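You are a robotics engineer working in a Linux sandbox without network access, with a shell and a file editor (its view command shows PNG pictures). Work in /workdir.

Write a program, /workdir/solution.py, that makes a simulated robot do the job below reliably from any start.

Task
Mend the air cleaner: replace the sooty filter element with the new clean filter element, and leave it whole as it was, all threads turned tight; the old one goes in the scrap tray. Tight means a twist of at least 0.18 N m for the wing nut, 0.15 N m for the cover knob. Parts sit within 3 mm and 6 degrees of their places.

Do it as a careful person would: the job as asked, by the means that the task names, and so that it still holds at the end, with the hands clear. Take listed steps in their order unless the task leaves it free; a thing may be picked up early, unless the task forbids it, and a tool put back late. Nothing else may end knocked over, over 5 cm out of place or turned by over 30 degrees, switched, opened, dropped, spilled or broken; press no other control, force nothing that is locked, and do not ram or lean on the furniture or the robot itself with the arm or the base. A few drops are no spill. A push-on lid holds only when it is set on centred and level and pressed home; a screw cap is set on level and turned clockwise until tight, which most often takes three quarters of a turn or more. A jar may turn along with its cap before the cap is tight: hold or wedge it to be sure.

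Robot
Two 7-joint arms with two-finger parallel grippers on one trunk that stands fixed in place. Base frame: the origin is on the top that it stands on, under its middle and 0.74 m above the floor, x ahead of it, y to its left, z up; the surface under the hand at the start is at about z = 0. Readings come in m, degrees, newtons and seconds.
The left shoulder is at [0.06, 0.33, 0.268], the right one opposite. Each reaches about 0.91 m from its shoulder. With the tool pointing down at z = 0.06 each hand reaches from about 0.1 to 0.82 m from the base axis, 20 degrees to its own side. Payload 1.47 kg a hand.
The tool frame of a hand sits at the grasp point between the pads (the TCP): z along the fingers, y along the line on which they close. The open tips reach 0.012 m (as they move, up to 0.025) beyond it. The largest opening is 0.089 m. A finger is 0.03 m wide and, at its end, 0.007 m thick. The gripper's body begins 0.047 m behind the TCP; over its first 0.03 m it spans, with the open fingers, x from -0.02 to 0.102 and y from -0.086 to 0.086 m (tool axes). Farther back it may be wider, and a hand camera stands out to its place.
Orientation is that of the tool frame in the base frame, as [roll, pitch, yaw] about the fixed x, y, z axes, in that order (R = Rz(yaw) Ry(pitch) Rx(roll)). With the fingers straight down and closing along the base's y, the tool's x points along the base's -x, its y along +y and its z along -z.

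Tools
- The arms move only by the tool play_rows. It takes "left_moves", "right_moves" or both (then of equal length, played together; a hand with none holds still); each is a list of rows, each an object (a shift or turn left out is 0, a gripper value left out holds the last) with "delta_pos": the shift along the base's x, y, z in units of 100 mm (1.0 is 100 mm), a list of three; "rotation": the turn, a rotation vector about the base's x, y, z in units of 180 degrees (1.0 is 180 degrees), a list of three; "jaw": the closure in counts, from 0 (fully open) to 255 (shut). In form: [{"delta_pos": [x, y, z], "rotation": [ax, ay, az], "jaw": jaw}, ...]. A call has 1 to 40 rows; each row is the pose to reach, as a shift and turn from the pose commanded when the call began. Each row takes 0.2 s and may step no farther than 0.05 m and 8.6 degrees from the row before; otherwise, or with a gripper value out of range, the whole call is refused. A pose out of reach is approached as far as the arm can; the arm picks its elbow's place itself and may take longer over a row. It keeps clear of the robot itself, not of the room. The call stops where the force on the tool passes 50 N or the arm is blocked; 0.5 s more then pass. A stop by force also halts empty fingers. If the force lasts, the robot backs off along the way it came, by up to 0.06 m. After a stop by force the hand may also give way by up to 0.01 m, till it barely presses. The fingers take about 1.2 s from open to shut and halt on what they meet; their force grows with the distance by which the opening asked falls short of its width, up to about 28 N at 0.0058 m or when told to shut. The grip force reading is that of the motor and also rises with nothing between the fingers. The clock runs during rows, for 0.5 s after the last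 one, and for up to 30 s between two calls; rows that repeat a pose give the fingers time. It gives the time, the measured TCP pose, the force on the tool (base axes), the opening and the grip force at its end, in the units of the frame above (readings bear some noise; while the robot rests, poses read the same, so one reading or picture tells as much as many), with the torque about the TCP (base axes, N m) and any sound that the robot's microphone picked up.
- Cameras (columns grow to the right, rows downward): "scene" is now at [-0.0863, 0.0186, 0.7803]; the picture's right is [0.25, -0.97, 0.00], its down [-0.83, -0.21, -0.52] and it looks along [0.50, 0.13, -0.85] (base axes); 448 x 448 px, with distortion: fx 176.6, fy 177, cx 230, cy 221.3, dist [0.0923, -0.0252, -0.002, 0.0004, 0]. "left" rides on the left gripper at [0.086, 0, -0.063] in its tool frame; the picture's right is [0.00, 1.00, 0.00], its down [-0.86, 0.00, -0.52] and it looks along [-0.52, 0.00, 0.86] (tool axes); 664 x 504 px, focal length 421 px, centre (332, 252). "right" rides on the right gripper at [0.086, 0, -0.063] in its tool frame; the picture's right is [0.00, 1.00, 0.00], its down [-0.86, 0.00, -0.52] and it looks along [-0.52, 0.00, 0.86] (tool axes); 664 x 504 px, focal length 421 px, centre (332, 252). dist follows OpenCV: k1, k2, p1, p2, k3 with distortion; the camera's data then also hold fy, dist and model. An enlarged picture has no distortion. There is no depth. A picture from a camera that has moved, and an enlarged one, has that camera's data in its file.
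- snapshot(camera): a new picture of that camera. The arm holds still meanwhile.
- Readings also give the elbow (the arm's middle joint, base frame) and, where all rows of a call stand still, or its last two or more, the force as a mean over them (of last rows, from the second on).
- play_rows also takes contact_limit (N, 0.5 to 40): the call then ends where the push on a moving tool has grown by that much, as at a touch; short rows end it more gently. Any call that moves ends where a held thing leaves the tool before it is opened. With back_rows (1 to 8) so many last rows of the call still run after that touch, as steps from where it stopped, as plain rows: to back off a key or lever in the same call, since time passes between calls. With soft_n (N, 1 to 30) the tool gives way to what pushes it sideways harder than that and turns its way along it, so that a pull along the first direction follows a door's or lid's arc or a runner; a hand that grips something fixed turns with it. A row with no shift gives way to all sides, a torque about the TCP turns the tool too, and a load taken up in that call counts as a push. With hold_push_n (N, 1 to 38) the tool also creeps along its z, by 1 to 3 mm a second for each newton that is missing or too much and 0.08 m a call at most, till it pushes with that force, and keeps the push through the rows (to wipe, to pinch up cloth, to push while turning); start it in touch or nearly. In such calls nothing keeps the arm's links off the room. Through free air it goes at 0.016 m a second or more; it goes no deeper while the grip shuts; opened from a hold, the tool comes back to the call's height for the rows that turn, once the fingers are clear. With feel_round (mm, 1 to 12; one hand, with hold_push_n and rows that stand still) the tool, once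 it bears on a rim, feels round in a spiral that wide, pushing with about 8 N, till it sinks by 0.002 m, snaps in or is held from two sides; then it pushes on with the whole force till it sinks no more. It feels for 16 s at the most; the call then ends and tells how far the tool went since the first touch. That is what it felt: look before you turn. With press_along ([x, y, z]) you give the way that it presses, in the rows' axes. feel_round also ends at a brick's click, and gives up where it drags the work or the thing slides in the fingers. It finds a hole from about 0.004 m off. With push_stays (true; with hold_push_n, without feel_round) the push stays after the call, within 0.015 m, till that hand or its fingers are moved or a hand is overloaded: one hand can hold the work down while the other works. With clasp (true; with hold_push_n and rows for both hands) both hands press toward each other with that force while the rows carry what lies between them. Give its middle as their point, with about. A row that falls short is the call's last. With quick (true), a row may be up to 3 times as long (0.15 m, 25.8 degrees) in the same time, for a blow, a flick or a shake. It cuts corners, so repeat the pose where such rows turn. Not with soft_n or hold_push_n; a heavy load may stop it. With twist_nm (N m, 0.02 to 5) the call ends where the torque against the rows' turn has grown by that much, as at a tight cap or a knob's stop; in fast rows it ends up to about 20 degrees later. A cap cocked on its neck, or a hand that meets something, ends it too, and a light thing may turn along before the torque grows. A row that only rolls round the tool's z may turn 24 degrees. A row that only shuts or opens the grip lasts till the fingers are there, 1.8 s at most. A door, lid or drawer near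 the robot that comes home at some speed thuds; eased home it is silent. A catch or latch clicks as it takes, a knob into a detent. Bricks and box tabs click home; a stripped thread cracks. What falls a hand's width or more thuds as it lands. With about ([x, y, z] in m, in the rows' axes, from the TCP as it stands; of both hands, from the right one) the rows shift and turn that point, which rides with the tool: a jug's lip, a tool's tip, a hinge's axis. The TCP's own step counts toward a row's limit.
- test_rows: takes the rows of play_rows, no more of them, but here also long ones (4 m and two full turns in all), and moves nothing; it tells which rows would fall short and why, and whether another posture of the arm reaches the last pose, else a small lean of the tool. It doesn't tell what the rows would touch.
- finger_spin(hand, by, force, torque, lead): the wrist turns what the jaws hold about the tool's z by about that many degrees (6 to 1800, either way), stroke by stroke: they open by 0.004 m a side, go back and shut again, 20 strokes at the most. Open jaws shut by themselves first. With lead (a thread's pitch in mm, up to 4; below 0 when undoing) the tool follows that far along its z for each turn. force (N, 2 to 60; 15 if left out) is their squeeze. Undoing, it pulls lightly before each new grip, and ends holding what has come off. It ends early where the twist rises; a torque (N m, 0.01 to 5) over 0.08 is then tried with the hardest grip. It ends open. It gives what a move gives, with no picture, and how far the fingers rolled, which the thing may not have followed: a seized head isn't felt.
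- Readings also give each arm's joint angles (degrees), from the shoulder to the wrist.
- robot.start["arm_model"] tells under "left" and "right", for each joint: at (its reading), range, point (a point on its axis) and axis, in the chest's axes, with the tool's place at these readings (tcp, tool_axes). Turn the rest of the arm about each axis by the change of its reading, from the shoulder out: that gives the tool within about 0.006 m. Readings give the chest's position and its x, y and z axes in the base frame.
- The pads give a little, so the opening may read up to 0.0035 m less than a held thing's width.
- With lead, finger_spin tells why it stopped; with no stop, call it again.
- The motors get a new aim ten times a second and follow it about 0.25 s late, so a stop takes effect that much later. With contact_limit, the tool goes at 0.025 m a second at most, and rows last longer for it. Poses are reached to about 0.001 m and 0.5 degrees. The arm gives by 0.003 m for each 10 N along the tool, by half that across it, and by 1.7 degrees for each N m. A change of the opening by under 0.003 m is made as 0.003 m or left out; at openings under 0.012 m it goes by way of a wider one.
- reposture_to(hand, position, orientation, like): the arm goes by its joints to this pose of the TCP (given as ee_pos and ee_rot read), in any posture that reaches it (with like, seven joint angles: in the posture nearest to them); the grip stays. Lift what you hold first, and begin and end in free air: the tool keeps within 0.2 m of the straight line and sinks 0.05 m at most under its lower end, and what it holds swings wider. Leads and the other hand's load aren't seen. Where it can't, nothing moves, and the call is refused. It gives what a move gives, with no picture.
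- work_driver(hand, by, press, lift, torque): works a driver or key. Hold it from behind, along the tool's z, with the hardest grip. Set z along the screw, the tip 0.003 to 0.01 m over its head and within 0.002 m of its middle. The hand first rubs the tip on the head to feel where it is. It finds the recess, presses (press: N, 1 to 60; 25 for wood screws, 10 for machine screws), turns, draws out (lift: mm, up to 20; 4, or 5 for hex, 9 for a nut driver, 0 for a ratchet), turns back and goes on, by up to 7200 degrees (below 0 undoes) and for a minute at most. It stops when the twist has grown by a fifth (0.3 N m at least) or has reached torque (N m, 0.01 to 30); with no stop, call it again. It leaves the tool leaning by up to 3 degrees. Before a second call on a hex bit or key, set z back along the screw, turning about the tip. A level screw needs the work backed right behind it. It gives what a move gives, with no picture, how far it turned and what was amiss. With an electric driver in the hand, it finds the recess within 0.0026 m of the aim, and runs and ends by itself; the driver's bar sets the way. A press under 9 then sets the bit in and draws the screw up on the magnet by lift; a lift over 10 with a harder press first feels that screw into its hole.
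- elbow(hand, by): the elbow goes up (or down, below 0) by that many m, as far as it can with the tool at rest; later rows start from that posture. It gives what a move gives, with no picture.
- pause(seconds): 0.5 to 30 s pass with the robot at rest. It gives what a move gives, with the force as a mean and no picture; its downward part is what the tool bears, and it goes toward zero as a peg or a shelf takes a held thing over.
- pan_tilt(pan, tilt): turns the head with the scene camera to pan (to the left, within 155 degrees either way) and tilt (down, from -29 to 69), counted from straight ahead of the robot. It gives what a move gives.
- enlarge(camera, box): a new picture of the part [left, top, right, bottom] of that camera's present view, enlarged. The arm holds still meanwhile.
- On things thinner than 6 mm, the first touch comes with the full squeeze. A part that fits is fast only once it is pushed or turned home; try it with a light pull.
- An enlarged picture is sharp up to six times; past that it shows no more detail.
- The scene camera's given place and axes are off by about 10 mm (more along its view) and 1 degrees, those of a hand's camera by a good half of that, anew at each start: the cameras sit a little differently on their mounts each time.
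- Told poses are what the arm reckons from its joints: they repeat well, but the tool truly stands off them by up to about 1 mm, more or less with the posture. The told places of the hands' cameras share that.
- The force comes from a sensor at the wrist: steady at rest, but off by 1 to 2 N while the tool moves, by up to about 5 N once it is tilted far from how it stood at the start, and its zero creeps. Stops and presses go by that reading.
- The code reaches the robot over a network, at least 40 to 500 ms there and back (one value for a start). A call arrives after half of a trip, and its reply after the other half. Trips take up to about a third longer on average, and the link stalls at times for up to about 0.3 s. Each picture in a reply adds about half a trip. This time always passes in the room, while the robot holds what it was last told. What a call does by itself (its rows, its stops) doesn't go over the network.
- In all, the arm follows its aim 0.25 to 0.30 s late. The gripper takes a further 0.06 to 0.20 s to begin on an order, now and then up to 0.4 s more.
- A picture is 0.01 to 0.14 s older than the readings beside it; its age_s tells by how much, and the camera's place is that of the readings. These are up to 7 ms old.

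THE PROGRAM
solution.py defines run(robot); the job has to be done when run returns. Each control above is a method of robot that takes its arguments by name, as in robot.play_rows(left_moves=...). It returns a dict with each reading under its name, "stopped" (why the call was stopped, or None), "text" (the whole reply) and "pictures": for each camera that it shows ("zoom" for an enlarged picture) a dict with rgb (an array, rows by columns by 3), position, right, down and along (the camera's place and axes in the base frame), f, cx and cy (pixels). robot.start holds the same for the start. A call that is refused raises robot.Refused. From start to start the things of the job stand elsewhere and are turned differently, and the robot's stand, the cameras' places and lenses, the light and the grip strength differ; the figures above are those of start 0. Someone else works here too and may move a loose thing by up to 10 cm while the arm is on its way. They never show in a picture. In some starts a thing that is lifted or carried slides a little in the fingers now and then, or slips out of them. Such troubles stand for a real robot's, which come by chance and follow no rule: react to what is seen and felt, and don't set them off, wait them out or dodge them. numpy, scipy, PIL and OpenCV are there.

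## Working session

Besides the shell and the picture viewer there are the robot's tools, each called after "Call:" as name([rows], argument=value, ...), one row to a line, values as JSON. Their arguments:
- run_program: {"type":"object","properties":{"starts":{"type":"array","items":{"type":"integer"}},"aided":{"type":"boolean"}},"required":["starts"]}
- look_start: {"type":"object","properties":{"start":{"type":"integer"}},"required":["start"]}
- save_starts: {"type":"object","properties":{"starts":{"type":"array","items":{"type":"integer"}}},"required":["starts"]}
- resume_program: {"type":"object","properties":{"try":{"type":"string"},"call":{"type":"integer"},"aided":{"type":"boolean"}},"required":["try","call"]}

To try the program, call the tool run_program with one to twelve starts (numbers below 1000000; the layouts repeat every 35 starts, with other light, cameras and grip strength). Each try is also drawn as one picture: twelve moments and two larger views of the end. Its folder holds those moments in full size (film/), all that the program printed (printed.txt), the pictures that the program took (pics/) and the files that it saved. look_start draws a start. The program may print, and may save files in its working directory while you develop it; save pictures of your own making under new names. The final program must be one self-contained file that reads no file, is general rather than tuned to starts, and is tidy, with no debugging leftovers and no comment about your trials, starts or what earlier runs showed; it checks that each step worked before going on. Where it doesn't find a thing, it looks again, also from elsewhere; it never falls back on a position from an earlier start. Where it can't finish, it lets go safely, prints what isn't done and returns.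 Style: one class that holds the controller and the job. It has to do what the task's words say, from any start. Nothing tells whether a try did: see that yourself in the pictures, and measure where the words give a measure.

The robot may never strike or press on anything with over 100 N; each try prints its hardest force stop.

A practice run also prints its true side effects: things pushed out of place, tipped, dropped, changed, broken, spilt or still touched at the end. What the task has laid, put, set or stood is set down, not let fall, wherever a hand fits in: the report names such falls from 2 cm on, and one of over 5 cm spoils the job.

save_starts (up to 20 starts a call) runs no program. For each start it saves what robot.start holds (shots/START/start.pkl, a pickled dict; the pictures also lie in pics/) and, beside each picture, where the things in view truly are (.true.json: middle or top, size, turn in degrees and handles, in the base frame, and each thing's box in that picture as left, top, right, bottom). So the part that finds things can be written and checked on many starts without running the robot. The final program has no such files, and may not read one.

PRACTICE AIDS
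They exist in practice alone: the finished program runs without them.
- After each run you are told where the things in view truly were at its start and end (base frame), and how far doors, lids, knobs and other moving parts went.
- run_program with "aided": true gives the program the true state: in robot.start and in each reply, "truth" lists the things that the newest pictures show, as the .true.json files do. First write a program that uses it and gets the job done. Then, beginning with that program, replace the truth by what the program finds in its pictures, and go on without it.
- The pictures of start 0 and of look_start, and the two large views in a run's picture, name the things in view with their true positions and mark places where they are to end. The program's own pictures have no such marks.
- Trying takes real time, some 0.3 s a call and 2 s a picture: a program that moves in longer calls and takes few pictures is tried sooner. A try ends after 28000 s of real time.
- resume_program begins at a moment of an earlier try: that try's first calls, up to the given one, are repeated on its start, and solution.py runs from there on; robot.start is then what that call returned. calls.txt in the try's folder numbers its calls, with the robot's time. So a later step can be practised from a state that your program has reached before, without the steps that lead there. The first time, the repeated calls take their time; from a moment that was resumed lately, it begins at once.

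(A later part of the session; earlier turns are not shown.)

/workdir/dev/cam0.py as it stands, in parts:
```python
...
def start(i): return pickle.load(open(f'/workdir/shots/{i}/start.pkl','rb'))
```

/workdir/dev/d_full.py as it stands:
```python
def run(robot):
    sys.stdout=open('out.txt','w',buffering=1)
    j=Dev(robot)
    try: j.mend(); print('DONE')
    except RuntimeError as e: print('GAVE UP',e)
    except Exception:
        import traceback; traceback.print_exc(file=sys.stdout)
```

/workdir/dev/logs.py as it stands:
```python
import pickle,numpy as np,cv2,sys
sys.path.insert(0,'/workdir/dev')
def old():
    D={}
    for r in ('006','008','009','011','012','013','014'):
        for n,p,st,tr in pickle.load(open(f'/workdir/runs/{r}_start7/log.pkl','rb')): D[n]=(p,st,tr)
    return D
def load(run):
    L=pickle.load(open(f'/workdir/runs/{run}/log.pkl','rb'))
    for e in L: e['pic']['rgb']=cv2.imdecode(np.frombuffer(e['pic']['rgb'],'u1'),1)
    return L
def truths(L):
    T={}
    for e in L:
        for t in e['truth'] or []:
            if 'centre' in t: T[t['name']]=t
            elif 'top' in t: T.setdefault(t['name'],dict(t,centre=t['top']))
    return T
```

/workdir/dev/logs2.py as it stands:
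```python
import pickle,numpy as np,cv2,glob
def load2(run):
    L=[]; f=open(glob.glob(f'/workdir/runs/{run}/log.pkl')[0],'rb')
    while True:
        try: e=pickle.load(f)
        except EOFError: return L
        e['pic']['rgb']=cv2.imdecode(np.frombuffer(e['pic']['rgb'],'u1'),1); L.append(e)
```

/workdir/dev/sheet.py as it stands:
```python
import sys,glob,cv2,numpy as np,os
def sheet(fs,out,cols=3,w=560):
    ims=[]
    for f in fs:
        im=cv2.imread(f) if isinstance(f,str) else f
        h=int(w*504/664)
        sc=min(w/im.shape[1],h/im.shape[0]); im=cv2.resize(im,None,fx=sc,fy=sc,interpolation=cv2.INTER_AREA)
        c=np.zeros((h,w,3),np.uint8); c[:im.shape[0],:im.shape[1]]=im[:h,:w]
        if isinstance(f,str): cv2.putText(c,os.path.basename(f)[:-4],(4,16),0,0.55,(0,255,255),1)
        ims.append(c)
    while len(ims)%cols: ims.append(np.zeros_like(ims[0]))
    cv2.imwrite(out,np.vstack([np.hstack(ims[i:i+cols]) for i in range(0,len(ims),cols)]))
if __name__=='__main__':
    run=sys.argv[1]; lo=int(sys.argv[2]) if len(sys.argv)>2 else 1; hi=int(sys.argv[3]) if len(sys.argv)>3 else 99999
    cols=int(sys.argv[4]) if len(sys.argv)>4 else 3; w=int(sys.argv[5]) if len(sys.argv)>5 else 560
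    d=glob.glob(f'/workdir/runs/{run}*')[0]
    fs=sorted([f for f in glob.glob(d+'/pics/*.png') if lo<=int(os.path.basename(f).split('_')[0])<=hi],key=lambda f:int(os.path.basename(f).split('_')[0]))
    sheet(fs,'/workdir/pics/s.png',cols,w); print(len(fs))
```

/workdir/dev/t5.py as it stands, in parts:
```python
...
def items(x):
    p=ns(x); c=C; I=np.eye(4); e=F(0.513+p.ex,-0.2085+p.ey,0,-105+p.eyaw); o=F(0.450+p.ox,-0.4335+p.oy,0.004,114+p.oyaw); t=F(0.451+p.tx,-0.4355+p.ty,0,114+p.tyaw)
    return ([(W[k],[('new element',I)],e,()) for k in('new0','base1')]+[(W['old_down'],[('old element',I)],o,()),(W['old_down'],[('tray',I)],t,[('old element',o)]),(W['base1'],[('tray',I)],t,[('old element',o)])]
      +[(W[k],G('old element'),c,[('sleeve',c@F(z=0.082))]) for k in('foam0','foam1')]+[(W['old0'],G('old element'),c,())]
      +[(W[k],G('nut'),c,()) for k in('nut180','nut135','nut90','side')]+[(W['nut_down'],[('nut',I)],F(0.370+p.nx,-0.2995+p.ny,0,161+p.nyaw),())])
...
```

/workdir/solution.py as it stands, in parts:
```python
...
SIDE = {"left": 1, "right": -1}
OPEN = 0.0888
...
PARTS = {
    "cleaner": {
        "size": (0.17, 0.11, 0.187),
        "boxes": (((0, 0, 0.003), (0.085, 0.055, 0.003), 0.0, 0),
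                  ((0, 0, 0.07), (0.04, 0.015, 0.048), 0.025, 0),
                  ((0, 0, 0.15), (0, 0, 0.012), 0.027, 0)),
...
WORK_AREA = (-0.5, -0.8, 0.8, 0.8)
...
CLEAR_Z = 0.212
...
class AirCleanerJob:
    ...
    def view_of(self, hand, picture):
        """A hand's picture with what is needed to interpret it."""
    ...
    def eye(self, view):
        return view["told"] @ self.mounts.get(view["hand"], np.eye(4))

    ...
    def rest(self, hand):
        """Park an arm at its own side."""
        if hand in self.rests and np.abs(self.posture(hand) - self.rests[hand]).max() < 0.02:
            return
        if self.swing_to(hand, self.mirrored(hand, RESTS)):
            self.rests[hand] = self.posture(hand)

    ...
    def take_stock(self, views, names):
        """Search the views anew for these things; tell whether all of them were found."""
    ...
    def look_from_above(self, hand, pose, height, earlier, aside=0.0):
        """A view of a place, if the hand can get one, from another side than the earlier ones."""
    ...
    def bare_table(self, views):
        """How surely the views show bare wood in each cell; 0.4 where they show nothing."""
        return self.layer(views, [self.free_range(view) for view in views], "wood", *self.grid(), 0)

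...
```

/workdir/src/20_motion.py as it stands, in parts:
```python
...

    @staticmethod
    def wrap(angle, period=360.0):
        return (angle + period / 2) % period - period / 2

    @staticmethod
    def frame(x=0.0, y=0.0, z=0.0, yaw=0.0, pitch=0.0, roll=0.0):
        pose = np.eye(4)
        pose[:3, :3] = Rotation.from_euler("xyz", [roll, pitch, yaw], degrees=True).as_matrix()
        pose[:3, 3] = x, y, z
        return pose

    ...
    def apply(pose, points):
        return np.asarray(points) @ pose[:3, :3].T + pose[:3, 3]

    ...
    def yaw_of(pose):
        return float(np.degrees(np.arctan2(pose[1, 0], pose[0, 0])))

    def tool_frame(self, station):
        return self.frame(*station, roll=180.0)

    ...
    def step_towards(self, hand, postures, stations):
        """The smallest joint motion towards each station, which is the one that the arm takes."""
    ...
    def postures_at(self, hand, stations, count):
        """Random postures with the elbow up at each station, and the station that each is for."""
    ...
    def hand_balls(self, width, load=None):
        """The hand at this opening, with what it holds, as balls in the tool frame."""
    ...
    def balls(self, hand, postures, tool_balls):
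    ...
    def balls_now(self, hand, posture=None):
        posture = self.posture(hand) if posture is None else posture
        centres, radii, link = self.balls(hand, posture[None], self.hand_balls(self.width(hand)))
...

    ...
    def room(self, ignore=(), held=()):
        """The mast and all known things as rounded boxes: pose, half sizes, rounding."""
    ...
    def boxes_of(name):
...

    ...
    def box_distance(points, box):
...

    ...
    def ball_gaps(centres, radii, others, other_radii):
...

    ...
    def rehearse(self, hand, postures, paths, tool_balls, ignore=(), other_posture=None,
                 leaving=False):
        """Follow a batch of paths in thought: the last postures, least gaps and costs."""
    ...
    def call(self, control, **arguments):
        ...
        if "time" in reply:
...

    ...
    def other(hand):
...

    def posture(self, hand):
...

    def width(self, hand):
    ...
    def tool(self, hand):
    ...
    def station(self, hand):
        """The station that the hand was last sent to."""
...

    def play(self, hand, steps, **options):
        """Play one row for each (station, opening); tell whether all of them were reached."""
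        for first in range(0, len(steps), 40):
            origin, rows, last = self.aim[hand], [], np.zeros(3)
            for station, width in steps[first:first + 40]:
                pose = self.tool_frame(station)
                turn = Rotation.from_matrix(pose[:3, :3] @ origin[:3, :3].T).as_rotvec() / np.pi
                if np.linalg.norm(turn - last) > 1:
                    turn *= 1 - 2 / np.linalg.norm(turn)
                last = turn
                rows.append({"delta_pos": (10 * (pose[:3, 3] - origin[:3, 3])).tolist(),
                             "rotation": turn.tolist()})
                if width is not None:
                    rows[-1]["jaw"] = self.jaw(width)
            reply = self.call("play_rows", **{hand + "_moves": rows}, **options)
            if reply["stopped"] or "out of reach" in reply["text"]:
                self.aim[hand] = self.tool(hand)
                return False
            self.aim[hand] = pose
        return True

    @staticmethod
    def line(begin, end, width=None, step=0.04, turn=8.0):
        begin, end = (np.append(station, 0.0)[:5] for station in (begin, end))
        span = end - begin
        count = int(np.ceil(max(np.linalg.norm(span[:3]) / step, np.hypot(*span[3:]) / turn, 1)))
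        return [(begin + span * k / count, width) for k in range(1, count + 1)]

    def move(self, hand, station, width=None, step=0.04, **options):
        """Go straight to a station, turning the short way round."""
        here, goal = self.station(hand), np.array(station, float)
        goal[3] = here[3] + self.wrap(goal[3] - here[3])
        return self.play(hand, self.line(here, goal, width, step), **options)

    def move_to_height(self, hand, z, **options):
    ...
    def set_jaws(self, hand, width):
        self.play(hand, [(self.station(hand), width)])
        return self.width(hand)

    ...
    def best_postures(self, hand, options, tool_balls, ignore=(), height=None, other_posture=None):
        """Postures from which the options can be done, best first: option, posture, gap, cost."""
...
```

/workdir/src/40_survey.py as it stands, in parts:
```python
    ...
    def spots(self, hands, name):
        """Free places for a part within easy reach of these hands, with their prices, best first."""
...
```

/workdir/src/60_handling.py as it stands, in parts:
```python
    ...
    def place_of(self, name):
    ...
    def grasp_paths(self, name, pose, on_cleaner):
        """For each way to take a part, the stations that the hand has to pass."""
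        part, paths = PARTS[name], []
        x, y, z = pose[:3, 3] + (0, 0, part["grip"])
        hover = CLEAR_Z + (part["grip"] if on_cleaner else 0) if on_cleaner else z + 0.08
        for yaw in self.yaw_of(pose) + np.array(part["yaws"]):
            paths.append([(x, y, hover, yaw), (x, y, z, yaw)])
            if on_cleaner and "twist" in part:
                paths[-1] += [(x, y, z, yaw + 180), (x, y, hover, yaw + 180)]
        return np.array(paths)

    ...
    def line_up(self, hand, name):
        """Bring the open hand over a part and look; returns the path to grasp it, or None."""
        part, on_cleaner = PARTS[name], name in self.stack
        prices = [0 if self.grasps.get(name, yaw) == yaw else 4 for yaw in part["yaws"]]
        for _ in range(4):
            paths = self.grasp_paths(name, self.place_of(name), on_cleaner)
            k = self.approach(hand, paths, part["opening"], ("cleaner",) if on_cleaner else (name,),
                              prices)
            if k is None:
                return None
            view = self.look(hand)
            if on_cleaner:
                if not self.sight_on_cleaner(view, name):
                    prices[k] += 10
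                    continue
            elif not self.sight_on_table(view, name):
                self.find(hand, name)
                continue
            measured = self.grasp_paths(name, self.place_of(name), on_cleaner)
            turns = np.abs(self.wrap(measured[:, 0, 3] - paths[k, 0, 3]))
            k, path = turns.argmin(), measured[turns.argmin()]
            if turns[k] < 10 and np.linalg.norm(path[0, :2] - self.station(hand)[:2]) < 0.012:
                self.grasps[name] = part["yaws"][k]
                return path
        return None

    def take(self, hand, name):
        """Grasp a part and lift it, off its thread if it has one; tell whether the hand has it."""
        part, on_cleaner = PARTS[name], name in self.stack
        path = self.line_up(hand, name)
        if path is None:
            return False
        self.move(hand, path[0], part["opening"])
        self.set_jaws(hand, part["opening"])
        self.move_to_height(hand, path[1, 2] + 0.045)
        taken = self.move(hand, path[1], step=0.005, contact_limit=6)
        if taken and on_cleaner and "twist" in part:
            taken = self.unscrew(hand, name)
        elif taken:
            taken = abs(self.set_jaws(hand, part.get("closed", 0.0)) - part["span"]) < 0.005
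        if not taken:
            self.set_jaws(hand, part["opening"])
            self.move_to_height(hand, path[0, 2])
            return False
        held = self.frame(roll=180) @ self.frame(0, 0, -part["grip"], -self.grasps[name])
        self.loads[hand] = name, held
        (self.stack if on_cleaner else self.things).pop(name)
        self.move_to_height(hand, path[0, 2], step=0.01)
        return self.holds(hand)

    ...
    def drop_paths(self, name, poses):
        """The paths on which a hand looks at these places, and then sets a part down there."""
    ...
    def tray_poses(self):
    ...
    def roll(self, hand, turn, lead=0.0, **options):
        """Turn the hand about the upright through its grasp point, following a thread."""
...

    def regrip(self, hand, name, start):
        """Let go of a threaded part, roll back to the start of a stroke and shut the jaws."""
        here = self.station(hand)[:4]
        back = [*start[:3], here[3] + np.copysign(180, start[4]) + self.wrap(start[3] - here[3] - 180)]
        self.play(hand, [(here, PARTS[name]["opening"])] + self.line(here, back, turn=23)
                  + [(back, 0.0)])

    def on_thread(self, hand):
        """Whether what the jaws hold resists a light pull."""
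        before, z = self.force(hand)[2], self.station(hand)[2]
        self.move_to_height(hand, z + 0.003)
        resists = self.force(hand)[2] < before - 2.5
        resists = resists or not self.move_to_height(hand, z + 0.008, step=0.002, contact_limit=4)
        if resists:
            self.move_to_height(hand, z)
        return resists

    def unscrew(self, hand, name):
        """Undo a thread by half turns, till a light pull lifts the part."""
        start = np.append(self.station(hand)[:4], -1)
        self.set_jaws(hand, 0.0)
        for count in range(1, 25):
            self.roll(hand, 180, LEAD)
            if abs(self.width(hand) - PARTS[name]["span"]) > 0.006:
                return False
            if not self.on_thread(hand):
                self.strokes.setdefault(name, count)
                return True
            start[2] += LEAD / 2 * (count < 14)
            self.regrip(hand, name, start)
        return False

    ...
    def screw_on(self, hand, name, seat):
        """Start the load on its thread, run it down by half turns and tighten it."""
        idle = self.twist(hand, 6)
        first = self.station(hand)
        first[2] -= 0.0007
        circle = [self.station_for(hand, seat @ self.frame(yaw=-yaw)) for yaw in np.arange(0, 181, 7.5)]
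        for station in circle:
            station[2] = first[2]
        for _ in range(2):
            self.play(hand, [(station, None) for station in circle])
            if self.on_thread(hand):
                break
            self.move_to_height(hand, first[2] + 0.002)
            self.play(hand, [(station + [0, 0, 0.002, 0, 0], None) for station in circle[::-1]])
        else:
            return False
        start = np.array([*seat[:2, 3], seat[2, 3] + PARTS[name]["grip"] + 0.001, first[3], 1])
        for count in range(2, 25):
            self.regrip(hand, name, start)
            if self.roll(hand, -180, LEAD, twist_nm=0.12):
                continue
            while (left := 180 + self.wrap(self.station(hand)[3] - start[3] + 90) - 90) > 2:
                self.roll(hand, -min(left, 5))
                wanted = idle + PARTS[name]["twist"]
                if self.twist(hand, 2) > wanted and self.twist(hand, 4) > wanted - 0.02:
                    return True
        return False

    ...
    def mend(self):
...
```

```bash
cd /workdir && python3 - <<'E'
p='src/20_motion.py'; s=open(p).read()
a=s.index('    def play('); b=s.index('    @staticmethod\n    def line(')
s=s[:a]+'''    def play(self, hand, steps, **options):
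        """Play a row for each step, which is a station or an opening of the jaws; tell whether
        all of them were reached."""
        for first in range(0, len(steps), 40):
            origin = pose = self.aim[hand]
            rows, last = [], np.zeros(3)
            for step in steps[first:first + 40]:
                pose = pose if np.isscalar(step) else self.tool_frame(step)
                turn = Rotation.from_matrix(pose[:3, :3] @ origin[:3, :3].T).as_rotvec() / np.pi
                if np.linalg.norm(turn - last) > 1:
                    turn *= 1 - 2 / np.linalg.norm(turn)
                last = turn
                rows.append({"delta_pos": (10 * (pose[:3, 3] - origin[:3, 3])).round(6).tolist(),
                             "rotation": turn.round(6).tolist()})
                if np.isscalar(step):
                    rows[-1]["jaw"] = int(np.clip(round(255 * (1 - step / OPEN)), 0, 255))
            reply = self.call("play_rows", **{hand + "_moves": rows}, **options)
            if reply["stopped"] or "out of reach" in reply["text"]:
                self.aim[hand] = self.tool(hand)
                return False
            self.aim[hand] = pose
        return True

'''+s[b:]
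s=s.replace('''    @staticmethod
    def jaw(width):
        return int(np.clip(round(255 * (1 - width / OPEN)), 0, 255))

''','')
s=s.replace('def line(begin, end, width=None, step=0.04, turn=8.0):','def line(begin, end, step=0.04, turn=8.0):')
s=s.replace('return [(begin + span * k / count, width) for k in range(1, count + 1)]','return [begin + span * k / count for k in range(1, count + 1)]')
s=s.replace('def move(self, hand, station, width=None, step=0.04, **options):','def move(self, hand, station, step=0.04, **options):')
s=s.replace('self.line(here, goal, width, step)','self.line(here, goal, step)')
s=s.replace('self.play(hand, [(self.station(hand), width)])','self.play(hand, [width])')
open(p,'w').write(s)
p='src/60_handling.py'; s=open(p).read()
s=s.replace('''        hover = CLEAR_Z + (part["grip"] if on_cleaner else 0) if on_cleaner else z + 0.08
''','''        hover = CLEAR_Z + part["grip"] if on_cleaner else z + 0.08
''')
s=s.replace('''        self.move(hand, path[0], part["opening"])
        self.set_jaws(hand, part["opening"])
        self.move_to_height(hand, path[1, 2] + 0.045)
''','''        self.move(hand, path[0])
        self.move_to_height(hand, max(path[1, 2] + 0.045, 0.215 * on_cleaner))
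''')
s=s.replace('''            if k is None:
                return None
            view = self.look(hand)
            if on_cleaner:''','''            if k is None:
                return None
            self.set_jaws(hand, part["opening"])
            view = self.look(hand)
            if on_cleaner:''')
a=s.index('    def regrip('); b=s.index('    def on_thread(')
s=s[:a]+'''    def regrip(self, hand, name, start, turn):
        """Let go of a threaded part, roll back by about this turn to start, and shut the jaws."""
        here = self.station(hand)
        centred = [*start[:3], here[3]]
        back = [*start[:3], here[3] + turn + self.wrap(start[3] - here[3] - turn)]
        self.play(hand, [PARTS[name]["opening"], *self.line(here, centred),
                         *self.line(centred, back, turn=23), 0.0])

'''+s[b:]
s=s.replace('start = np.append(self.station(hand)[:4], -1)','start = self.station(hand)[:4]').replace('''(count < 14)
            self.regrip(hand, name, start)''','''(count < 14)
            self.regrip(hand, name, start, -180)''').replace('''            self.regrip(hand, name, start)
            if self.roll''','''            self.regrip(hand, name, start, 180)
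            if self.roll''').replace('+ 0.001, first[3], 1])','+ 0.001, first[3]])')
s=s.replace('self.play(hand, [(station, None) for station in circle])','self.play(hand, circle)').replace('''            self.move_to_height(hand, first[2] + 0.002)
            self.play(hand, [(station + [0, 0, 0.002, 0, 0], None) for station in circle[::-1]])''','''            self.play(hand, [station + [0, 0, 0.002, 0, 0] for station in circle[::-1]])''')
open(p,'w').write(s)
E
cat > dev/plan.py <<'E'
import sys,pickle,time,os,glob; sys.path[:0]=['/workdir','/workdir/dev']
import solution as S,mock,numpy as np,cv2
from logs import load
from logs2 import load2
np.set_printoptions(precision=3,suppress=True,linewidth=200)
T=pickle.load(open('/workdir/dev/truth.pkl','rb'))
class M(mock.Mock):
    def pause(s,seconds): s.t+=0.8; return s.reply()
    def reply(s):
        r=super().reply()
        for h in s.A: r[h+'_grip_force']=28
        return r
class J(S.AirCleanerJob):
    verbose=False; mingap=1; notes=[]
    def survey(self):
        s=self.s; f=f'/workdir/dev/cache/{s}.pkl'
        if not os.path.exists(f):
            runs=sorted(glob.glob(f'/workdir/runs/02[2-9]_start{s}/log.pkl'))
            L=load2(runs[0].split('/')[3]) if runs else load(T[s]['run']); keep=dict(self.state)
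            V=[self.view_of(h,self.robot.start['pictures'][h]) for h in S.SIDE]
            for e in L: self.state.update(e['state']); V.append(self.view_of(e['hand'],e['pic']))
            self.take_stock(V,("cleaner", "leaflet", "tray", "new element")); self.state=keep
            pickle.dump((self.things,self.bare_table(V)),open(f,'wb'))
        self.things,self.bare=pickle.load(open(f,'rb'))
        for n in ('cleaner','new element'):
            t=T[s].get({'cleaner':'filter cover','new element':'clean filter element'}[n]); self.things[n]=self.frame(*t['centre'][:2],0,t['yaw'])
        for hand in sorted(S.SIDE, key=lambda hand: -S.SIDE[hand] * self.station(hand)[1]): self.rest(hand)
    def look(self,hand): self.aim[hand]=self.tool(hand); return {'tool':self.tool(hand),'held':[]}
    def measure(self,views,group,pose,*a,**k): return pose,0.9
    def note_table(self,v): pass
    def calibrate(self,hand):
        V=[]
        for height, aside in ((0.32, 0.07), (0.32, -0.07), (0.24, 0.0)): V+=self.look_from_above(hand, self.things["cleaner"], height, V, aside)
        self.notes.append('cal %s %s'%(hand[0],[(round(self.yaw_of(v['tool'])),round(v['tool'][2,3],2)) for v in V])); self.mounts[hand]=np.eye(4)
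    def set_jaws(self,hand,w):
        r=super().set_jaws(hand,w)
        if w<self.span+1e-4: self.robot.w[hand]=self.span; self.state[hand+'_width']=r=self.span
        return r
    def take(self,hand,name):
        self.span=S.PARTS[name]['span']; r=super().take(hand,name); self.notes.append(('' if r else '!!')+hand[0]+':'+name[:3]); return r
    def unscrew(self,hand,name):
        st=self.station(hand)[:4]
        for i in range(2): self.roll(hand,180); self.regrip(hand,name,st,-180)
        self.roll(hand,180); self.set_jaws(hand,0); return True
    def screw_on(self,hand,name,seat):
        st=self.station(hand)[:4]
        for i in range(2): self.roll(hand,-180); self.regrip(hand,name,st,180)
        self.roll(hand,-90); self.set_jaws(hand,0); return True
    def lower(self,hand,z,g): self.move_to_height(hand,z); return 0
    def approach(self,hand,options,width=None,ignore=(),prices=None):
        k=super().approach(hand,options,width,ignore,prices)
        if k is None: self.notes.append('NONE')
        else:
            tb=self.hand_balls(self.width(hand) if width is None else width,self.loads[hand]); o=np.array(options[k],float); o[:,3]+=self.station(hand)[3]-o[0,3]
            _,g,_=self.rehearse(hand,self.posture(hand)[None],o[None],tb,ignore)
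            if g[0]<0.01: self.notes.append('(gap %.0f)'%(g[0]*1000))
        return k
    def set_down(self,hand,pose):
        self.placed.append((self.loads[hand][0],pose)); return super().set_down(hand,pose)
def draw(j,s):
    im=cv2.cvtColor((j.bare*200).astype('u1'),cv2.COLOR_GRAY2BGR); im=cv2.resize(im,None,fx=4,fy=4,interpolation=cv2.INTER_NEAREST)
    def px(p): return ((p[...,:2]-S.WORK_AREA[:2])*400+2).astype(np.int32)
    for n,p in j.first+j.placed:
        l,b,_=S.PARTS[n]['size']; c=j.apply(p,np.array([[1,1,0],[1,-1,0],[-1,-1,0],[-1,1,0]])*[l/2,b/2,0]); cv2.polylines(im,[px(c)],True,(0,0,255) if (n,p) in [] or any(p is q for _,q in j.placed) else (255,128,0),1); cv2.putText(im,n[:2],tuple(px(p[:3,3]).tolist()),0,0.35,(0,160,0),1)
    for y in (0.33,-0.33): cv2.circle(im,tuple(px(np.array([0.06,y])).tolist()),20,(255,0,255),1)
    im=np.ascontiguousarray(np.rot90(im[::-1],1)); cv2.putText(im,str(s),(5,25),0,0.8,(0,255,255),2); return im
if __name__=='__main__':
    os.makedirs('/workdir/dev/cache',exist_ok=True)
    for s in (map(int,sys.argv[1:]) if sys.argv[1:] else range(35)):
        r=M(s); j=J(r); j.s=s; j.notes=[]; j.placed=[]; t=time.time(); j.span=0
        sv=j.survey
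        def survey(): sv(); j.first=list(j.things.items())
        j.survey=survey
        try: j.mend()
        except RuntimeError as e: j.notes.append('GAVE UP '+str(e))
        print(s,'cpu %.0f t %.0f rep %d'%(time.time()-t,r.t,r.nrep),*j.notes,flush=True); cv2.imwrite(f'/workdir/dev/cache/{s}.png',draw(j,s))
E
dev/build.sh dev/d_log.py dev/d_full.py && cd dev && export OMP_NUM_THREADS=1 OPENBLAS_NUM_THREADS=1 && timeout 500 python3 plan.py 7 0 15
```

```text
7 cpu 17 t 382 rep 4 cal r [(-60, np.float64(0.32)), (60, np.float64(0.32)), (-180, np.float64(0.24))] r:kno r:cov r:nut r:pla r:sle r:old (gap 5) r:new r:sle r:pla r:nut r:cov r:kno
0 cpu 20 t 191 rep 2 cal l [(-60, np.float64(0.32)), (-180, np.float64(0.32)), (-120, np.float64(0.24))] l:kno l:cov l:nut l:pla l:sle l:old NONE NONE NONE NONE NONE NONE NONE NONE NONE NONE GAVE UP the old element could not be moved to its place
15 cpu 31 t 90 rep 6 cal r [(30, np.float64(0.4)), (150, np.float64(0.32)), (-90, np.float64(0.32))] NONE !!r:kno NONE !!r:kno NONE !!r:kno (gap 3) r:kno (gap 9) r:cov NONE !!r:nut NONE !!r:nut NONE !!r:nut NONE !!r:nut NONE !!r:nut NONE !!r:nut NONE !!r:nut NONE !!r:nut NONE !!r:nut NONE !!r:nut GAVE UP the nut could not be moved to its place
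```

```bash
cd /workdir/dev && export OMP_NUM_THREADS=1 OPENBLAS_NUM_THREADS=1 && cat > eff.py <<'E'
from plan import *
for s in (map(int,sys.argv[1:]) if sys.argv[1:] else range(35)):
    r=M(s); j=J(r); j.s=s; j.notes=[]; j.placed=[]; j.survey(); j.first=list(j.things.items()); out=[]
    for h in S.SIDE:
        o=[]
        for name in ('knob','nut','sleeve','new element','tray'):
            if name=='tray': P=j.drop_paths('old element',j.tray_poses()); ig=('tray',); nm='old element'
            else: P=j.grasp_paths(name,j.place_of(name),name in j.stack); ig=('cleaner',) if name in j.stack else (name,); nm=name
            c=j.best_postures(h,P,j.hand_balls(S.PARTS[nm]['opening']),ig,other_posture=j.rests.get(j.other(h)))
            o.append('%s %5s'%(name[:3],'%.0f/%.0f'%(c[0][3],c[0][2]*1000) if c else '-'))
        out.append(h[0].upper()+' '+' '.join(o)+' sp %2d'%len(j.spots([h],'cover')))
    print('%2d'%s,np.round(j.things['cleaner'][:2,3],2),' | '.join(out),list(j.things)[1][:4],flush=True); cv2.imwrite(f'/workdir/dev/cache/{s}.png',draw(j,s))
E
(python3 eff.py $(seq 0 17) > /tmp/a.txt &  python3 eff.py $(seq 18 34) > /tmp/b.txt; wait); cat /tmp/a.txt /tmp/b.txt; python3 -c "
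from sheet import sheet
sheet([__import__('cv2').imread(f'cache/{s}.png') for s in (0,1,4,5,7,8,9,13,14,15,22,26,27,33,34,30)],'/workdir/pics/s.png',4,500)"
```

```text
 0 [ 0.15 -0.03] L kno  0/27 nut  0/24 sle  0/36 new     - tra     - sp 24 | R kno  0/43 nut  0/26 sle  0/36 new     - tra     - sp 22 leaf
 1 [0.15 0.17] L kno  2/16 nut  1/18 sle  3/15 new     - tra  0/37 sp 24 | R kno     - nut     - sle     - new     - tra     - sp 24 leaf
 2 [ 0.15 -0.03] L kno  0/27 nut  0/24 sle  0/36 new     - tra     - sp 18 | R kno  0/43 nut  0/26 sle  0/36 new  11/4 tra     - sp 19 leaf
 3 [ 0.15 -0.03] L kno  0/27 nut  0/24 sle  0/36 new     - tra  1/20 sp 20 | R kno  0/43 nut  0/26 sle  0/36 new     - tra  0/26 sp 14 leaf
 4 [ 0.1  -0.12] L kno     - nut     - sle  14/4 new     - tra     - sp 24 | R kno  0/23 nut  0/23 sle  0/26 new     - tra  15/3 sp 24 leaf
 5 [0.12 0.12] L kno  0/27 nut  0/25 sle  0/29 new     - tra  0/40 sp 23 | R kno     - nut   8/4 sle  0/24 new     - tra     - sp 14 leaf
 6 [0.1  0.18] L kno     - nut     - sle     - new  0/37 tra     - sp 24 | R kno     - nut     - sle     - new  0/38 tra     - sp 16 leaf
 7 [ 0.4  -0.12] L kno  0/45 nut  0/41 sle  0/42 new   9/5 tra     - sp 24 | R kno  0/44 nut  1/24 sle  0/27 new   9/5 tra  1/23 sp 24 leaf
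 8 [0.1  0.18] L kno     - nut     - sle     - new  1/21 tra  0/41 sp 24 | R kno     - nut     - sle     - new  0/21 tra  0/35 sp 14 leaf
 9 [0.05 0.13] L kno  0/26 nut  1/24 sle  0/24 new     - tra  0/38 sp 24 | R kno     - nut     - sle     - new  2/31 tra  0/32 sp 19 leaf
10 [ 0.15 -0.13] L kno     - nut     - sle  2/20 new  3/20 tra  0/24 sp 24 | R kno  0/26 nut  1/25 sle  0/30 new  5/13 tra  0/25 sp 24 leaf
11 [0.15 0.07] L kno  0/43 nut  0/38 sle  0/38 new     - tra     - sp 24 | R kno  0/39 nut  1/24 sle  0/23 new     - tra     - sp 12 leaf
12 [ 0.1  -0.12] L kno     - nut     - sle  14/4 new     - tra     - sp 24 | R kno  0/23 nut  0/23 sle  0/27 new     - tra     - sp 24 tray
13 [0.05 0.13] L kno  0/26 nut  1/24 sle  0/24 new  0/24 tra  1/20 sp 24 | R kno     - nut     - sle  2/21 new  0/24 tra     - sp 18 tray
14 [0.08 0.08] L kno  0/23 nut  0/23 sle  1/38 new  6/14 tra  0/39 sp 24 | R kno  1/19 nut  1/21 sle  0/33 new     - tra     - sp 17 leaf
15 [ 0.05 -0.17] L kno     - nut     - sle     - new     - tra     - sp 24 | R kno     - nut     - sle  13/3 new  2/35 tra  0/26 sp 24 leaf
16 [ 0.15 -0.03] L kno  0/27 nut  0/24 sle  0/36 new     - tra     - sp 21 | R kno  0/43 nut  0/26 sle  0/36 new     - tra     - sp 20 leaf
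17 [0.1  0.18] L kno     - nut     - sle     - new  0/24 tra  1/19 sp 24 | R kno     - nut     - sle     - new  0/24 tra  1/22 sp 15 leaf
18 [ 0.05 -0.17] L kno     - nut     - sle     - new     - tra     - sp 21 | R kno     - nut     - sle  13/3 new     - tra  0/23 sp 24 tray
19 [ 0.4  -0.12] L kno  0/45 nut  0/41 sle  0/42 new     - tra     - sp 24 | R kno  0/41 nut  1/40 sle  0/41 new  0/26 tra  0/24 sp 24 leaf
20 [0.1  0.18] L kno     - nut     - sle     - new  0/34 tra  0/40 sp 24 | R kno     - nut     - sle     - new  0/40 tra  0/35 sp 16 tray
21 [ 0.05 -0.17] L kno     - nut     - sle     - new  0/28 tra     - sp 16 | R kno     - nut     - sle  13/3 new  1/24 tra     - sp 24 tray
22 [0.4  0.18] L kno  0/42 nut  0/39 sle  0/40 new  0/41 tra  0/41 sp 24 | R kno  0/44 nut  1/41 sle  0/42 new  0/41 tra  0/34 sp 12 leaf
23 [ 0.1  -0.17] L kno     - nut     - sle     - new     - tra     - sp 24 | R kno  11/5 nut  12/4 sle  10/6 new     - tra  0/35 sp 24 leaf
24 [ 0.15 -0.03] L kno  0/27 nut  0/24 sle  0/36 new  8/10 tra     - sp 17 | R kno  0/43 nut  0/26 sle  0/36 new     - tra     - sp 24 leaf
25 [ 0.05 -0.17] L kno     - nut     - sle     - new     - tra     - sp 24 | R kno     - nut     - sle  13/3 new     - tra     - sp 24 tray
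26 [0.35 0.13] L kno  0/26 nut  0/26 sle  0/35 new     - tra  0/39 sp 24 | R kno  0/44 nut  1/41 sle  0/42 new     - tra  0/40 sp  6 leaf
27 [0.4  0.08] L kno  0/44 nut  0/40 sle  0/41 new  0/42 tra  0/25 sp 24 | R kno  0/29 nut  1/41 sle  0/42 new  0/42 tra  13/4 sp 16 leaf
28 [ 0.15 -0.03] L kno  0/27 nut  0/24 sle  0/36 new     - tra     - sp 18 | R kno  0/43 nut  0/26 sle  0/36 new     - tra     - sp 24 leaf
29 [0.1  0.18] L kno     - nut     - sle     - new  0/40 tra  0/30 sp 24 | R kno     - nut     - sle     - new  0/34 tra  1/30 sp 21 leaf
30 [0.05 0.13] L kno  0/26 nut  1/24 sle  0/24 new  0/40 tra     - sp 24 | R kno     - nut     - sle     - new  0/32 tra     - sp 19 tray
31 [0.15 0.07] L kno  0/43 nut  0/38 sle  0/38 new  10/9 tra     - sp 24 | R kno  0/39 nut  1/24 sle  0/23 new     - tra     - sp 20 leaf
32 [ 0.05 -0.17] L kno     - nut     - sle     - new     - tra     - sp 22 | R kno     - nut     - sle  13/3 new  14/6 tra  0/24 sp 24 tray
33 [0.4  0.08] L kno  0/44 nut  0/40 sle  0/41 new  0/42 tra     - sp 24 | R kno  0/29 nut  1/41 sle  0/42 new  0/41 tra  0/27 sp  7 leaf
34 [ 0.15 -0.13] L kno     - nut     - sle  2/20 new     - tra  0/35 sp 24 | R kno  0/25 nut  1/25 sle  0/29 new     - tra  0/41 sp 24 leaf
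```

View /workdir/pics/s.png

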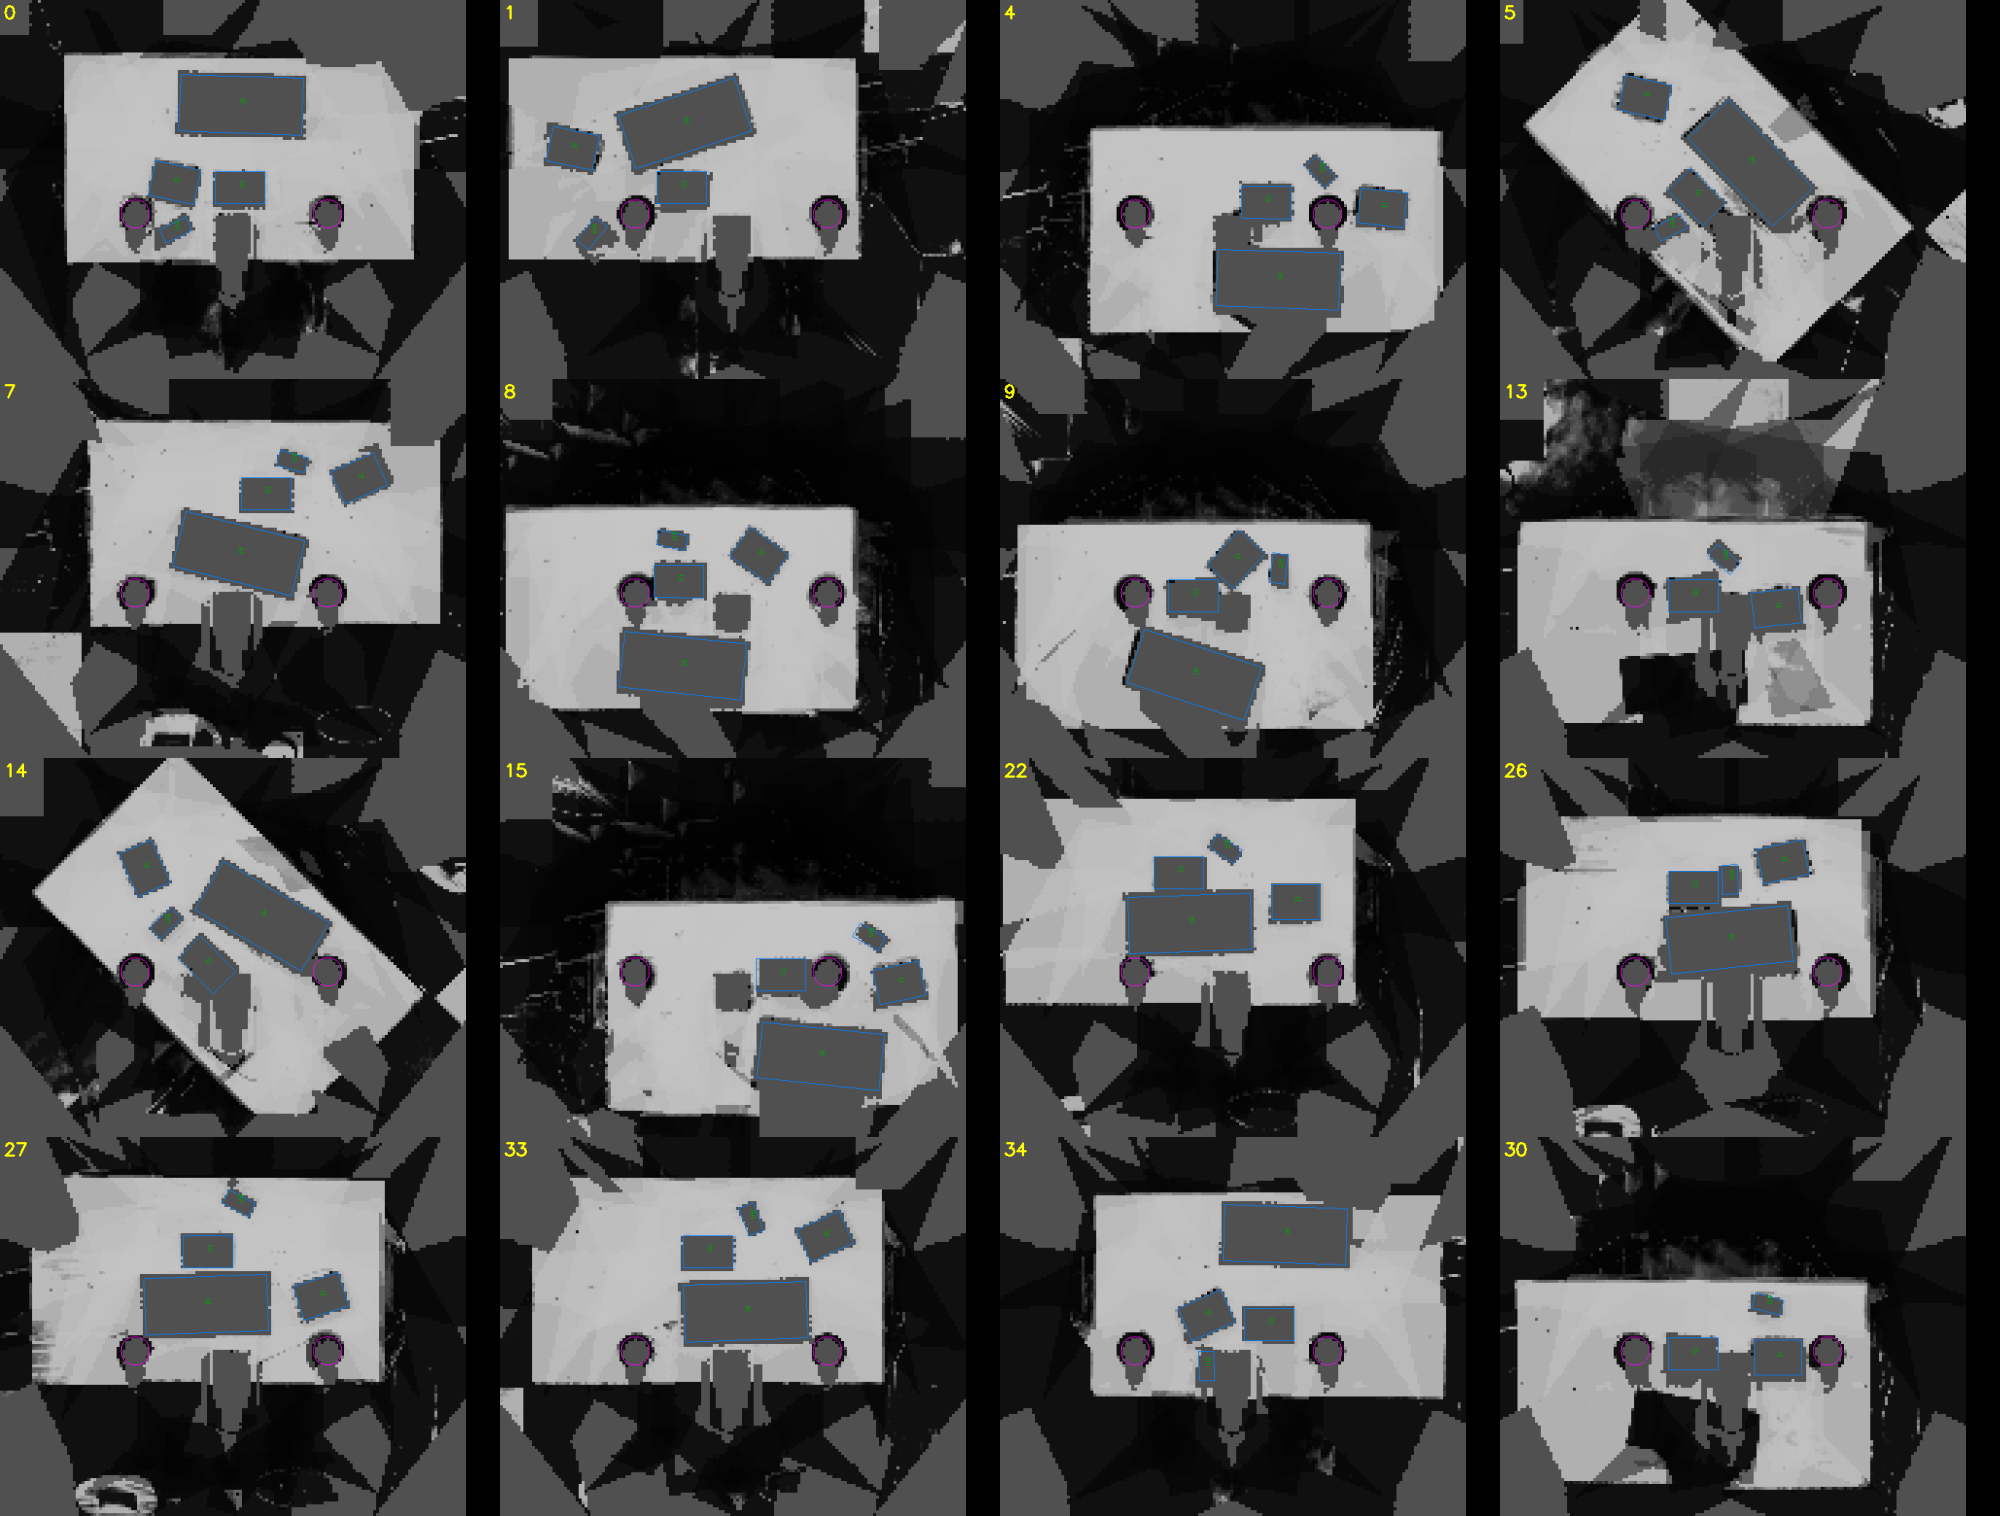

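```bash
cd /workdir/dev && export OMP_NUM_THREADS=1 OPENBLAS_NUM_THREADS=1 && cat > diag.py <<'E'
from plan import *
def parts(j,hand,postures,tb,ignore):
    centres,radii,link=j.balls(hand,postures,tb); centres=centres.astype('f4'); low,high=j.arms[hand]['range'].T; G={}
    g=np.minimum(postures-low,high-postures)*[0.1,0.1,0.1,0.2,0.1,0.1,0.1]-0.002
    for k in range(7): G['j%d'%(k+1)]=g[:,k]
    names=['mast%d'%k for k in range(4)]+[n for n in j.things if n not in ignore for _ in j.boxes_of(n)]
    for n,box in zip(names,j.room(ignore)):
        d=j.box_distance(centres,box)-radii
        for L in range(2,8): G['%s-L%d'%(n[:5],L)]=np.minimum(G.get('%s-L%d'%(n[:5],L),9),d[:,link==L].min(1))
    for L in (5,6,7):
        for K in range(4): G['self%d-L%d'%(K,L)]=j.ball_gaps(centres[:,link==L],radii[link==L],centres[:,link==K],radii[link==K])
    o,r,l=j.balls_now(j.other(hand))
    for L in range(2,8):
        for K in range(4): G['oth%d-L%d'%(K,L)]=j.ball_gaps(centres[:,link==L],radii[link==L],o[l==K].astype('f4'),r[l==K])
    limbs=(link>=2)&(link<7); G['floor']=(centres[:,limbs,2]-radii[limbs]).min(1)-0.1
    return G
def diag(j,hand,P,tb,ig):
    arm=j.arms[hand]; keep=arm['range'].copy(); arm['range']=keep+[-0.6,0.6]
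    q,idx=j.postures_at(hand,P[:,0],max(30,300//len(P))); arm['range']=keep
    if not len(q): return 'no IK'
    track=[q]; paths=P[idx]; err=0
    for a,b in zip(paths.transpose(1,0,2),paths.transpose(1,0,2)[1:]):
        for sh in np.arange(1,9)/8:
            for _ in range(2): q,e=j.step_towards(hand,q,a+sh*(b-a))
            track.append(q); err=np.maximum(err,e)
    G={k:v.reshape(len(track),-1).min(0) for k,v in parts(j,hand,np.concatenate(track),tb,ig).items()}; G['ikerr']=0.05-err*10
    m=np.min(list(G.values()),0); b=m.argmax(); o=sorted(G,key=lambda k:G[k][b])[:3]
    return ' '.join('%s %.0f'%(k,G[k][b]*1000) for k in o)
if __name__=='__main__':
  for s in (map(int,sys.argv[1:]) if sys.argv[1:] else range(35)):
    r=M(s); j=J(r); j.s=s; j.notes=[]; j.placed=[]; j.survey()
    for name in ('nut','sleeve','new element','tray'):
        if name=='tray': P=j.drop_paths('old element',j.tray_poses()); ig=('tray',); nm='old element'
        else: P=j.grasp_paths(name,j.place_of(name),name in j.stack); ig=('cleaner',) if name in j.stack else (name,); nm=name
        o=[diag(j,h,P,j.hand_balls(S.PARTS[nm]['opening']),ig) for h in S.SIDE]
        if max(float(x.split()[1]) if x!='no IK' else -99 for x in o)<14: print('%2d %-4s'%(s,name[:4]),P[0,0,:2].round(2),'L: %-50s R: %s'%tuple(o),flush=True)
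E
(python3 diag.py $(seq 0 17) > /tmp/a.txt &  python3 diag.py $(seq 18 34) > /tmp/b.txt; wait); cat /tmp/a.txt /tmp/b.txt
```

```text
 0 new  [0.01 0.19] L: j5 7 self2-L7 14 self2-L6 27                       R: oth2-L6 -4 mast2-L4 -3 mast2-L5 5
 0 tray [0.17 0.2 ] L: j4 -8 j2 -7 ikerr 17                               R: oth2-L7 -28 oth2-L6 -20 ikerr 41
 2 new  [0.02 0.18] L: j2 -23 j4 -23 j7 -13                               R: oth2-L6 5 oth2-L5 6 oth3-L6 15
 2 tray [0.21 0.37] L: j5 -9 self1-L7 25 self0-L7 26                      R: no IK
 4 tray [ 0.08 -0.52] L: no IK                                              R: j4 2 j2 4 leafl-L4 10
 6 nut  [0.1  0.18] L: j2 -5 self1-L7 -4 j4 20                            R: oth2-L7 -62 oth2-L6 -30 oth1-L7 -16
 6 slee [0.1  0.18] L: j5 3 self2-L7 25 j6 37                             R: oth2-L7 -47 oth2-L6 -30 j7 2
 7 new  [ 0.51 -0.21] L: clean-L7 5 leafl-L2 43 leafl-L3 45                 R: clean-L7 5 j7 32 ikerr 48
 8 nut  [0.1  0.18] L: self1-L7 -4 j2 -4 j4 20                            R: oth2-L7 -61 oth2-L6 -23 oth1-L7 -14
 8 slee [0.1  0.18] L: j5 4 self2-L7 24 j6 37                             R: oth2-L7 -42 oth2-L6 -23 j7 12
 9 new  [ 0.14 -0.16] L: oth2-L7 -4 oth2-L6 -2 tray-L7 31                   R: j4 3 j2 4 tray-L7 31
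11 new  [0.05 0.2 ] L: j4 -44 j2 -44 self1-L6 -20                         R: oth2-L6 -20 oth2-L7 -18 mast2-L4 -15
11 tray [0.21 0.36] L: j5 -9 self1-L7 17 self0-L7 18                      R: no IK
12 new  [ 0.2  -0.32] L: oth2-L7 -50 oth2-L6 -35 j7 -3                      R: j4 -37 j2 -37 self1-L6 -11
14 new  [0.23 0.23] L: j2 9 j4 10 leafl-L7 44                             R: oth2-L7 1 oth2-L6 15 leafl-L7 44
15 nut  [ 0.05 -0.17] L: oth3-L6 -9 oth1-L7 -9 j7 -9                        R: self1-L7 -2 j2 -2 j4 21
15 slee [ 0.05 -0.17] L: oth3-L6 -9 mast2-L4 -2 oth2-L7 -1                  R: j4 4 j2 4 ikerr 44
15 new  [ 0.18 -0.47] L: no IK                                              R: j4 1 j2 3 leafl-L4 15
16 new  [0.02 0.21] L: self2-L7 2 j5 6 self1-L7 7                         R: oth2-L6 -24 mast2-L4 -20 oth3-L6 -4
16 tray [0.22 0.37] L: j5 6 self2-L7 23 self1-L7 31                       R: no IK
17 nut  [0.1  0.18] L: self1-L7 -4 j2 -4 j4 20                            R: oth2-L7 -65 oth2-L6 -27 j2 -26
17 slee [0.1  0.18] L: j5 3 self2-L7 25 j6 37                             R: oth2-L7 -47 oth2-L6 -27 j7 12
18 nut  [ 0.05 -0.17] L: oth1-L7 -10 oth2-L7 -7 oth3-L6 -7                  R: self1-L7 -2 j2 -2 j4 21
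18 slee [ 0.05 -0.17] L: oth3-L6 -7 j7 -5 oth2-L7 -2                        R: j2 4 j4 4 ikerr 44
20 nut  [0.1  0.18] L: j2 -4 self1-L7 -4 j4 20                            R: oth2-L7 -58 j2 -26 oth2-L6 -20
20 slee [0.1  0.18] L: j5 4 self2-L7 24 j6 37                             R: oth2-L7 -39 oth2-L6 -20 oth3-L6 12
21 nut  [ 0.05 -0.17] L: oth2-L7 -15 oth1-L7 -11 oth2-L6 -0                 R: self1-L7 -2 j2 -2 j4 21
21 slee [ 0.05 -0.17] L: oth2-L7 -11 j7 -2 oth2-L6 -0                       R: j4 4 j2 4 ikerr 44
21 tray [ 0.2  -0.41] L: no IK                                              R: j5 -9 self1-L7 3 self2-L7 3
23 nut  [ 0.1  -0.17] L: oth2-L7 -62 oth2-L6 -15 oth1-L7 -6                 R: self1-L7 3 j2 4 self2-L7 22
23 slee [ 0.1  -0.17] L: oth2-L7 -35 oth2-L6 -15 j7 -2                      R: j2 6 j4 6 self2-L5 26
24 new  [0.06 0.18] L: j5 -2 self2-L7 32 tray-L7 40                       R: oth2-L6 -18 oth2-L5 1 oth2-L7 3
24 tray [0.23 0.25] L: j4 2 j2 2 ikerr 19                                 R: oth2-L7 -4 oth2-L6 4 ikerr 40
25 nut  [ 0.05 -0.17] L: oth2-L7 -11 oth1-L7 -11 oth3-L6 -1                 R: self1-L7 -2 j2 -2 j4 21
25 slee [ 0.05 -0.17] L: oth2-L7 -6 j7 -2 oth3-L6 -1                        R: j4 4 j2 4 ikerr 44
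25 new  [ 0.2  -0.28] L: oth2-L7 -46 oth2-L6 -32 j7 25                      R: j2 -27 j4 -27 self1-L6 4
26 new  [0.38 0.01] L: clean-L7 -20 ikerr 49 leafl-L2 63                  R: clean-L7 -20 leafl-L7 48 ikerr 48
28 new  [0.06 0.18] L: self1-L7 -3 j1 -2 self0-L7 -2                      R: oth2-L6 -9 mast2-L4 -8 mast2-L5 8
28 tray [0.21 0.3 ] L: j4 -25 j2 -25 self1-L6 5                           R: oth2-L7 -34 oth2-L6 -30 oth1-L7 -17
29 nut  [0.1  0.18] L: j2 -4 self1-L7 -4 j4 20                            R: oth2-L7 -68 oth2-L6 -32 oth1-L7 -16
29 slee [0.1  0.18] L: j5 3 self2-L7 24 j6 37                             R: oth2-L7 -48 oth2-L6 -32 j7 0
30 tray [ 0.04 -0.16] L: oth2-L7 -21 oth2-L6 -15 j7 30                      R: j4 -8 j2 -8 ikerr 17
31 new  [0.  0.2] L: self2-L7 6 j5 12 self2-L6 17                       R: oth2-L6 -5 mast2-L4 -5 mast2-L5 5
31 tray [0.21 0.33] L: j4 -22 j2 -21 self1-L6 10                          R: no IK
32 nut  [ 0.05 -0.17] L: oth2-L7 -15 oth1-L7 -11 j7 -4                      R: self1-L7 -2 j2 -2 j4 21
32 slee [ 0.05 -0.17] L: oth2-L7 -11 j7 -2 oth2-L6 0                        R: j4 4 j2 4 ikerr 44
32 new  [ 0.19 -0.29] L: oth2-L7 -44 oth2-L6 -42 oth1-L7 16                 R: self2-L7 -25 self2-L6 -22 self1-L7 18
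34 new  [0.01 0.09] L: mast0-L7 -25 mast2-L7 -9 mast1-L7 -9               R: mast0-L7 -25 mast2-L7 -9 mast1-L7 -9
```

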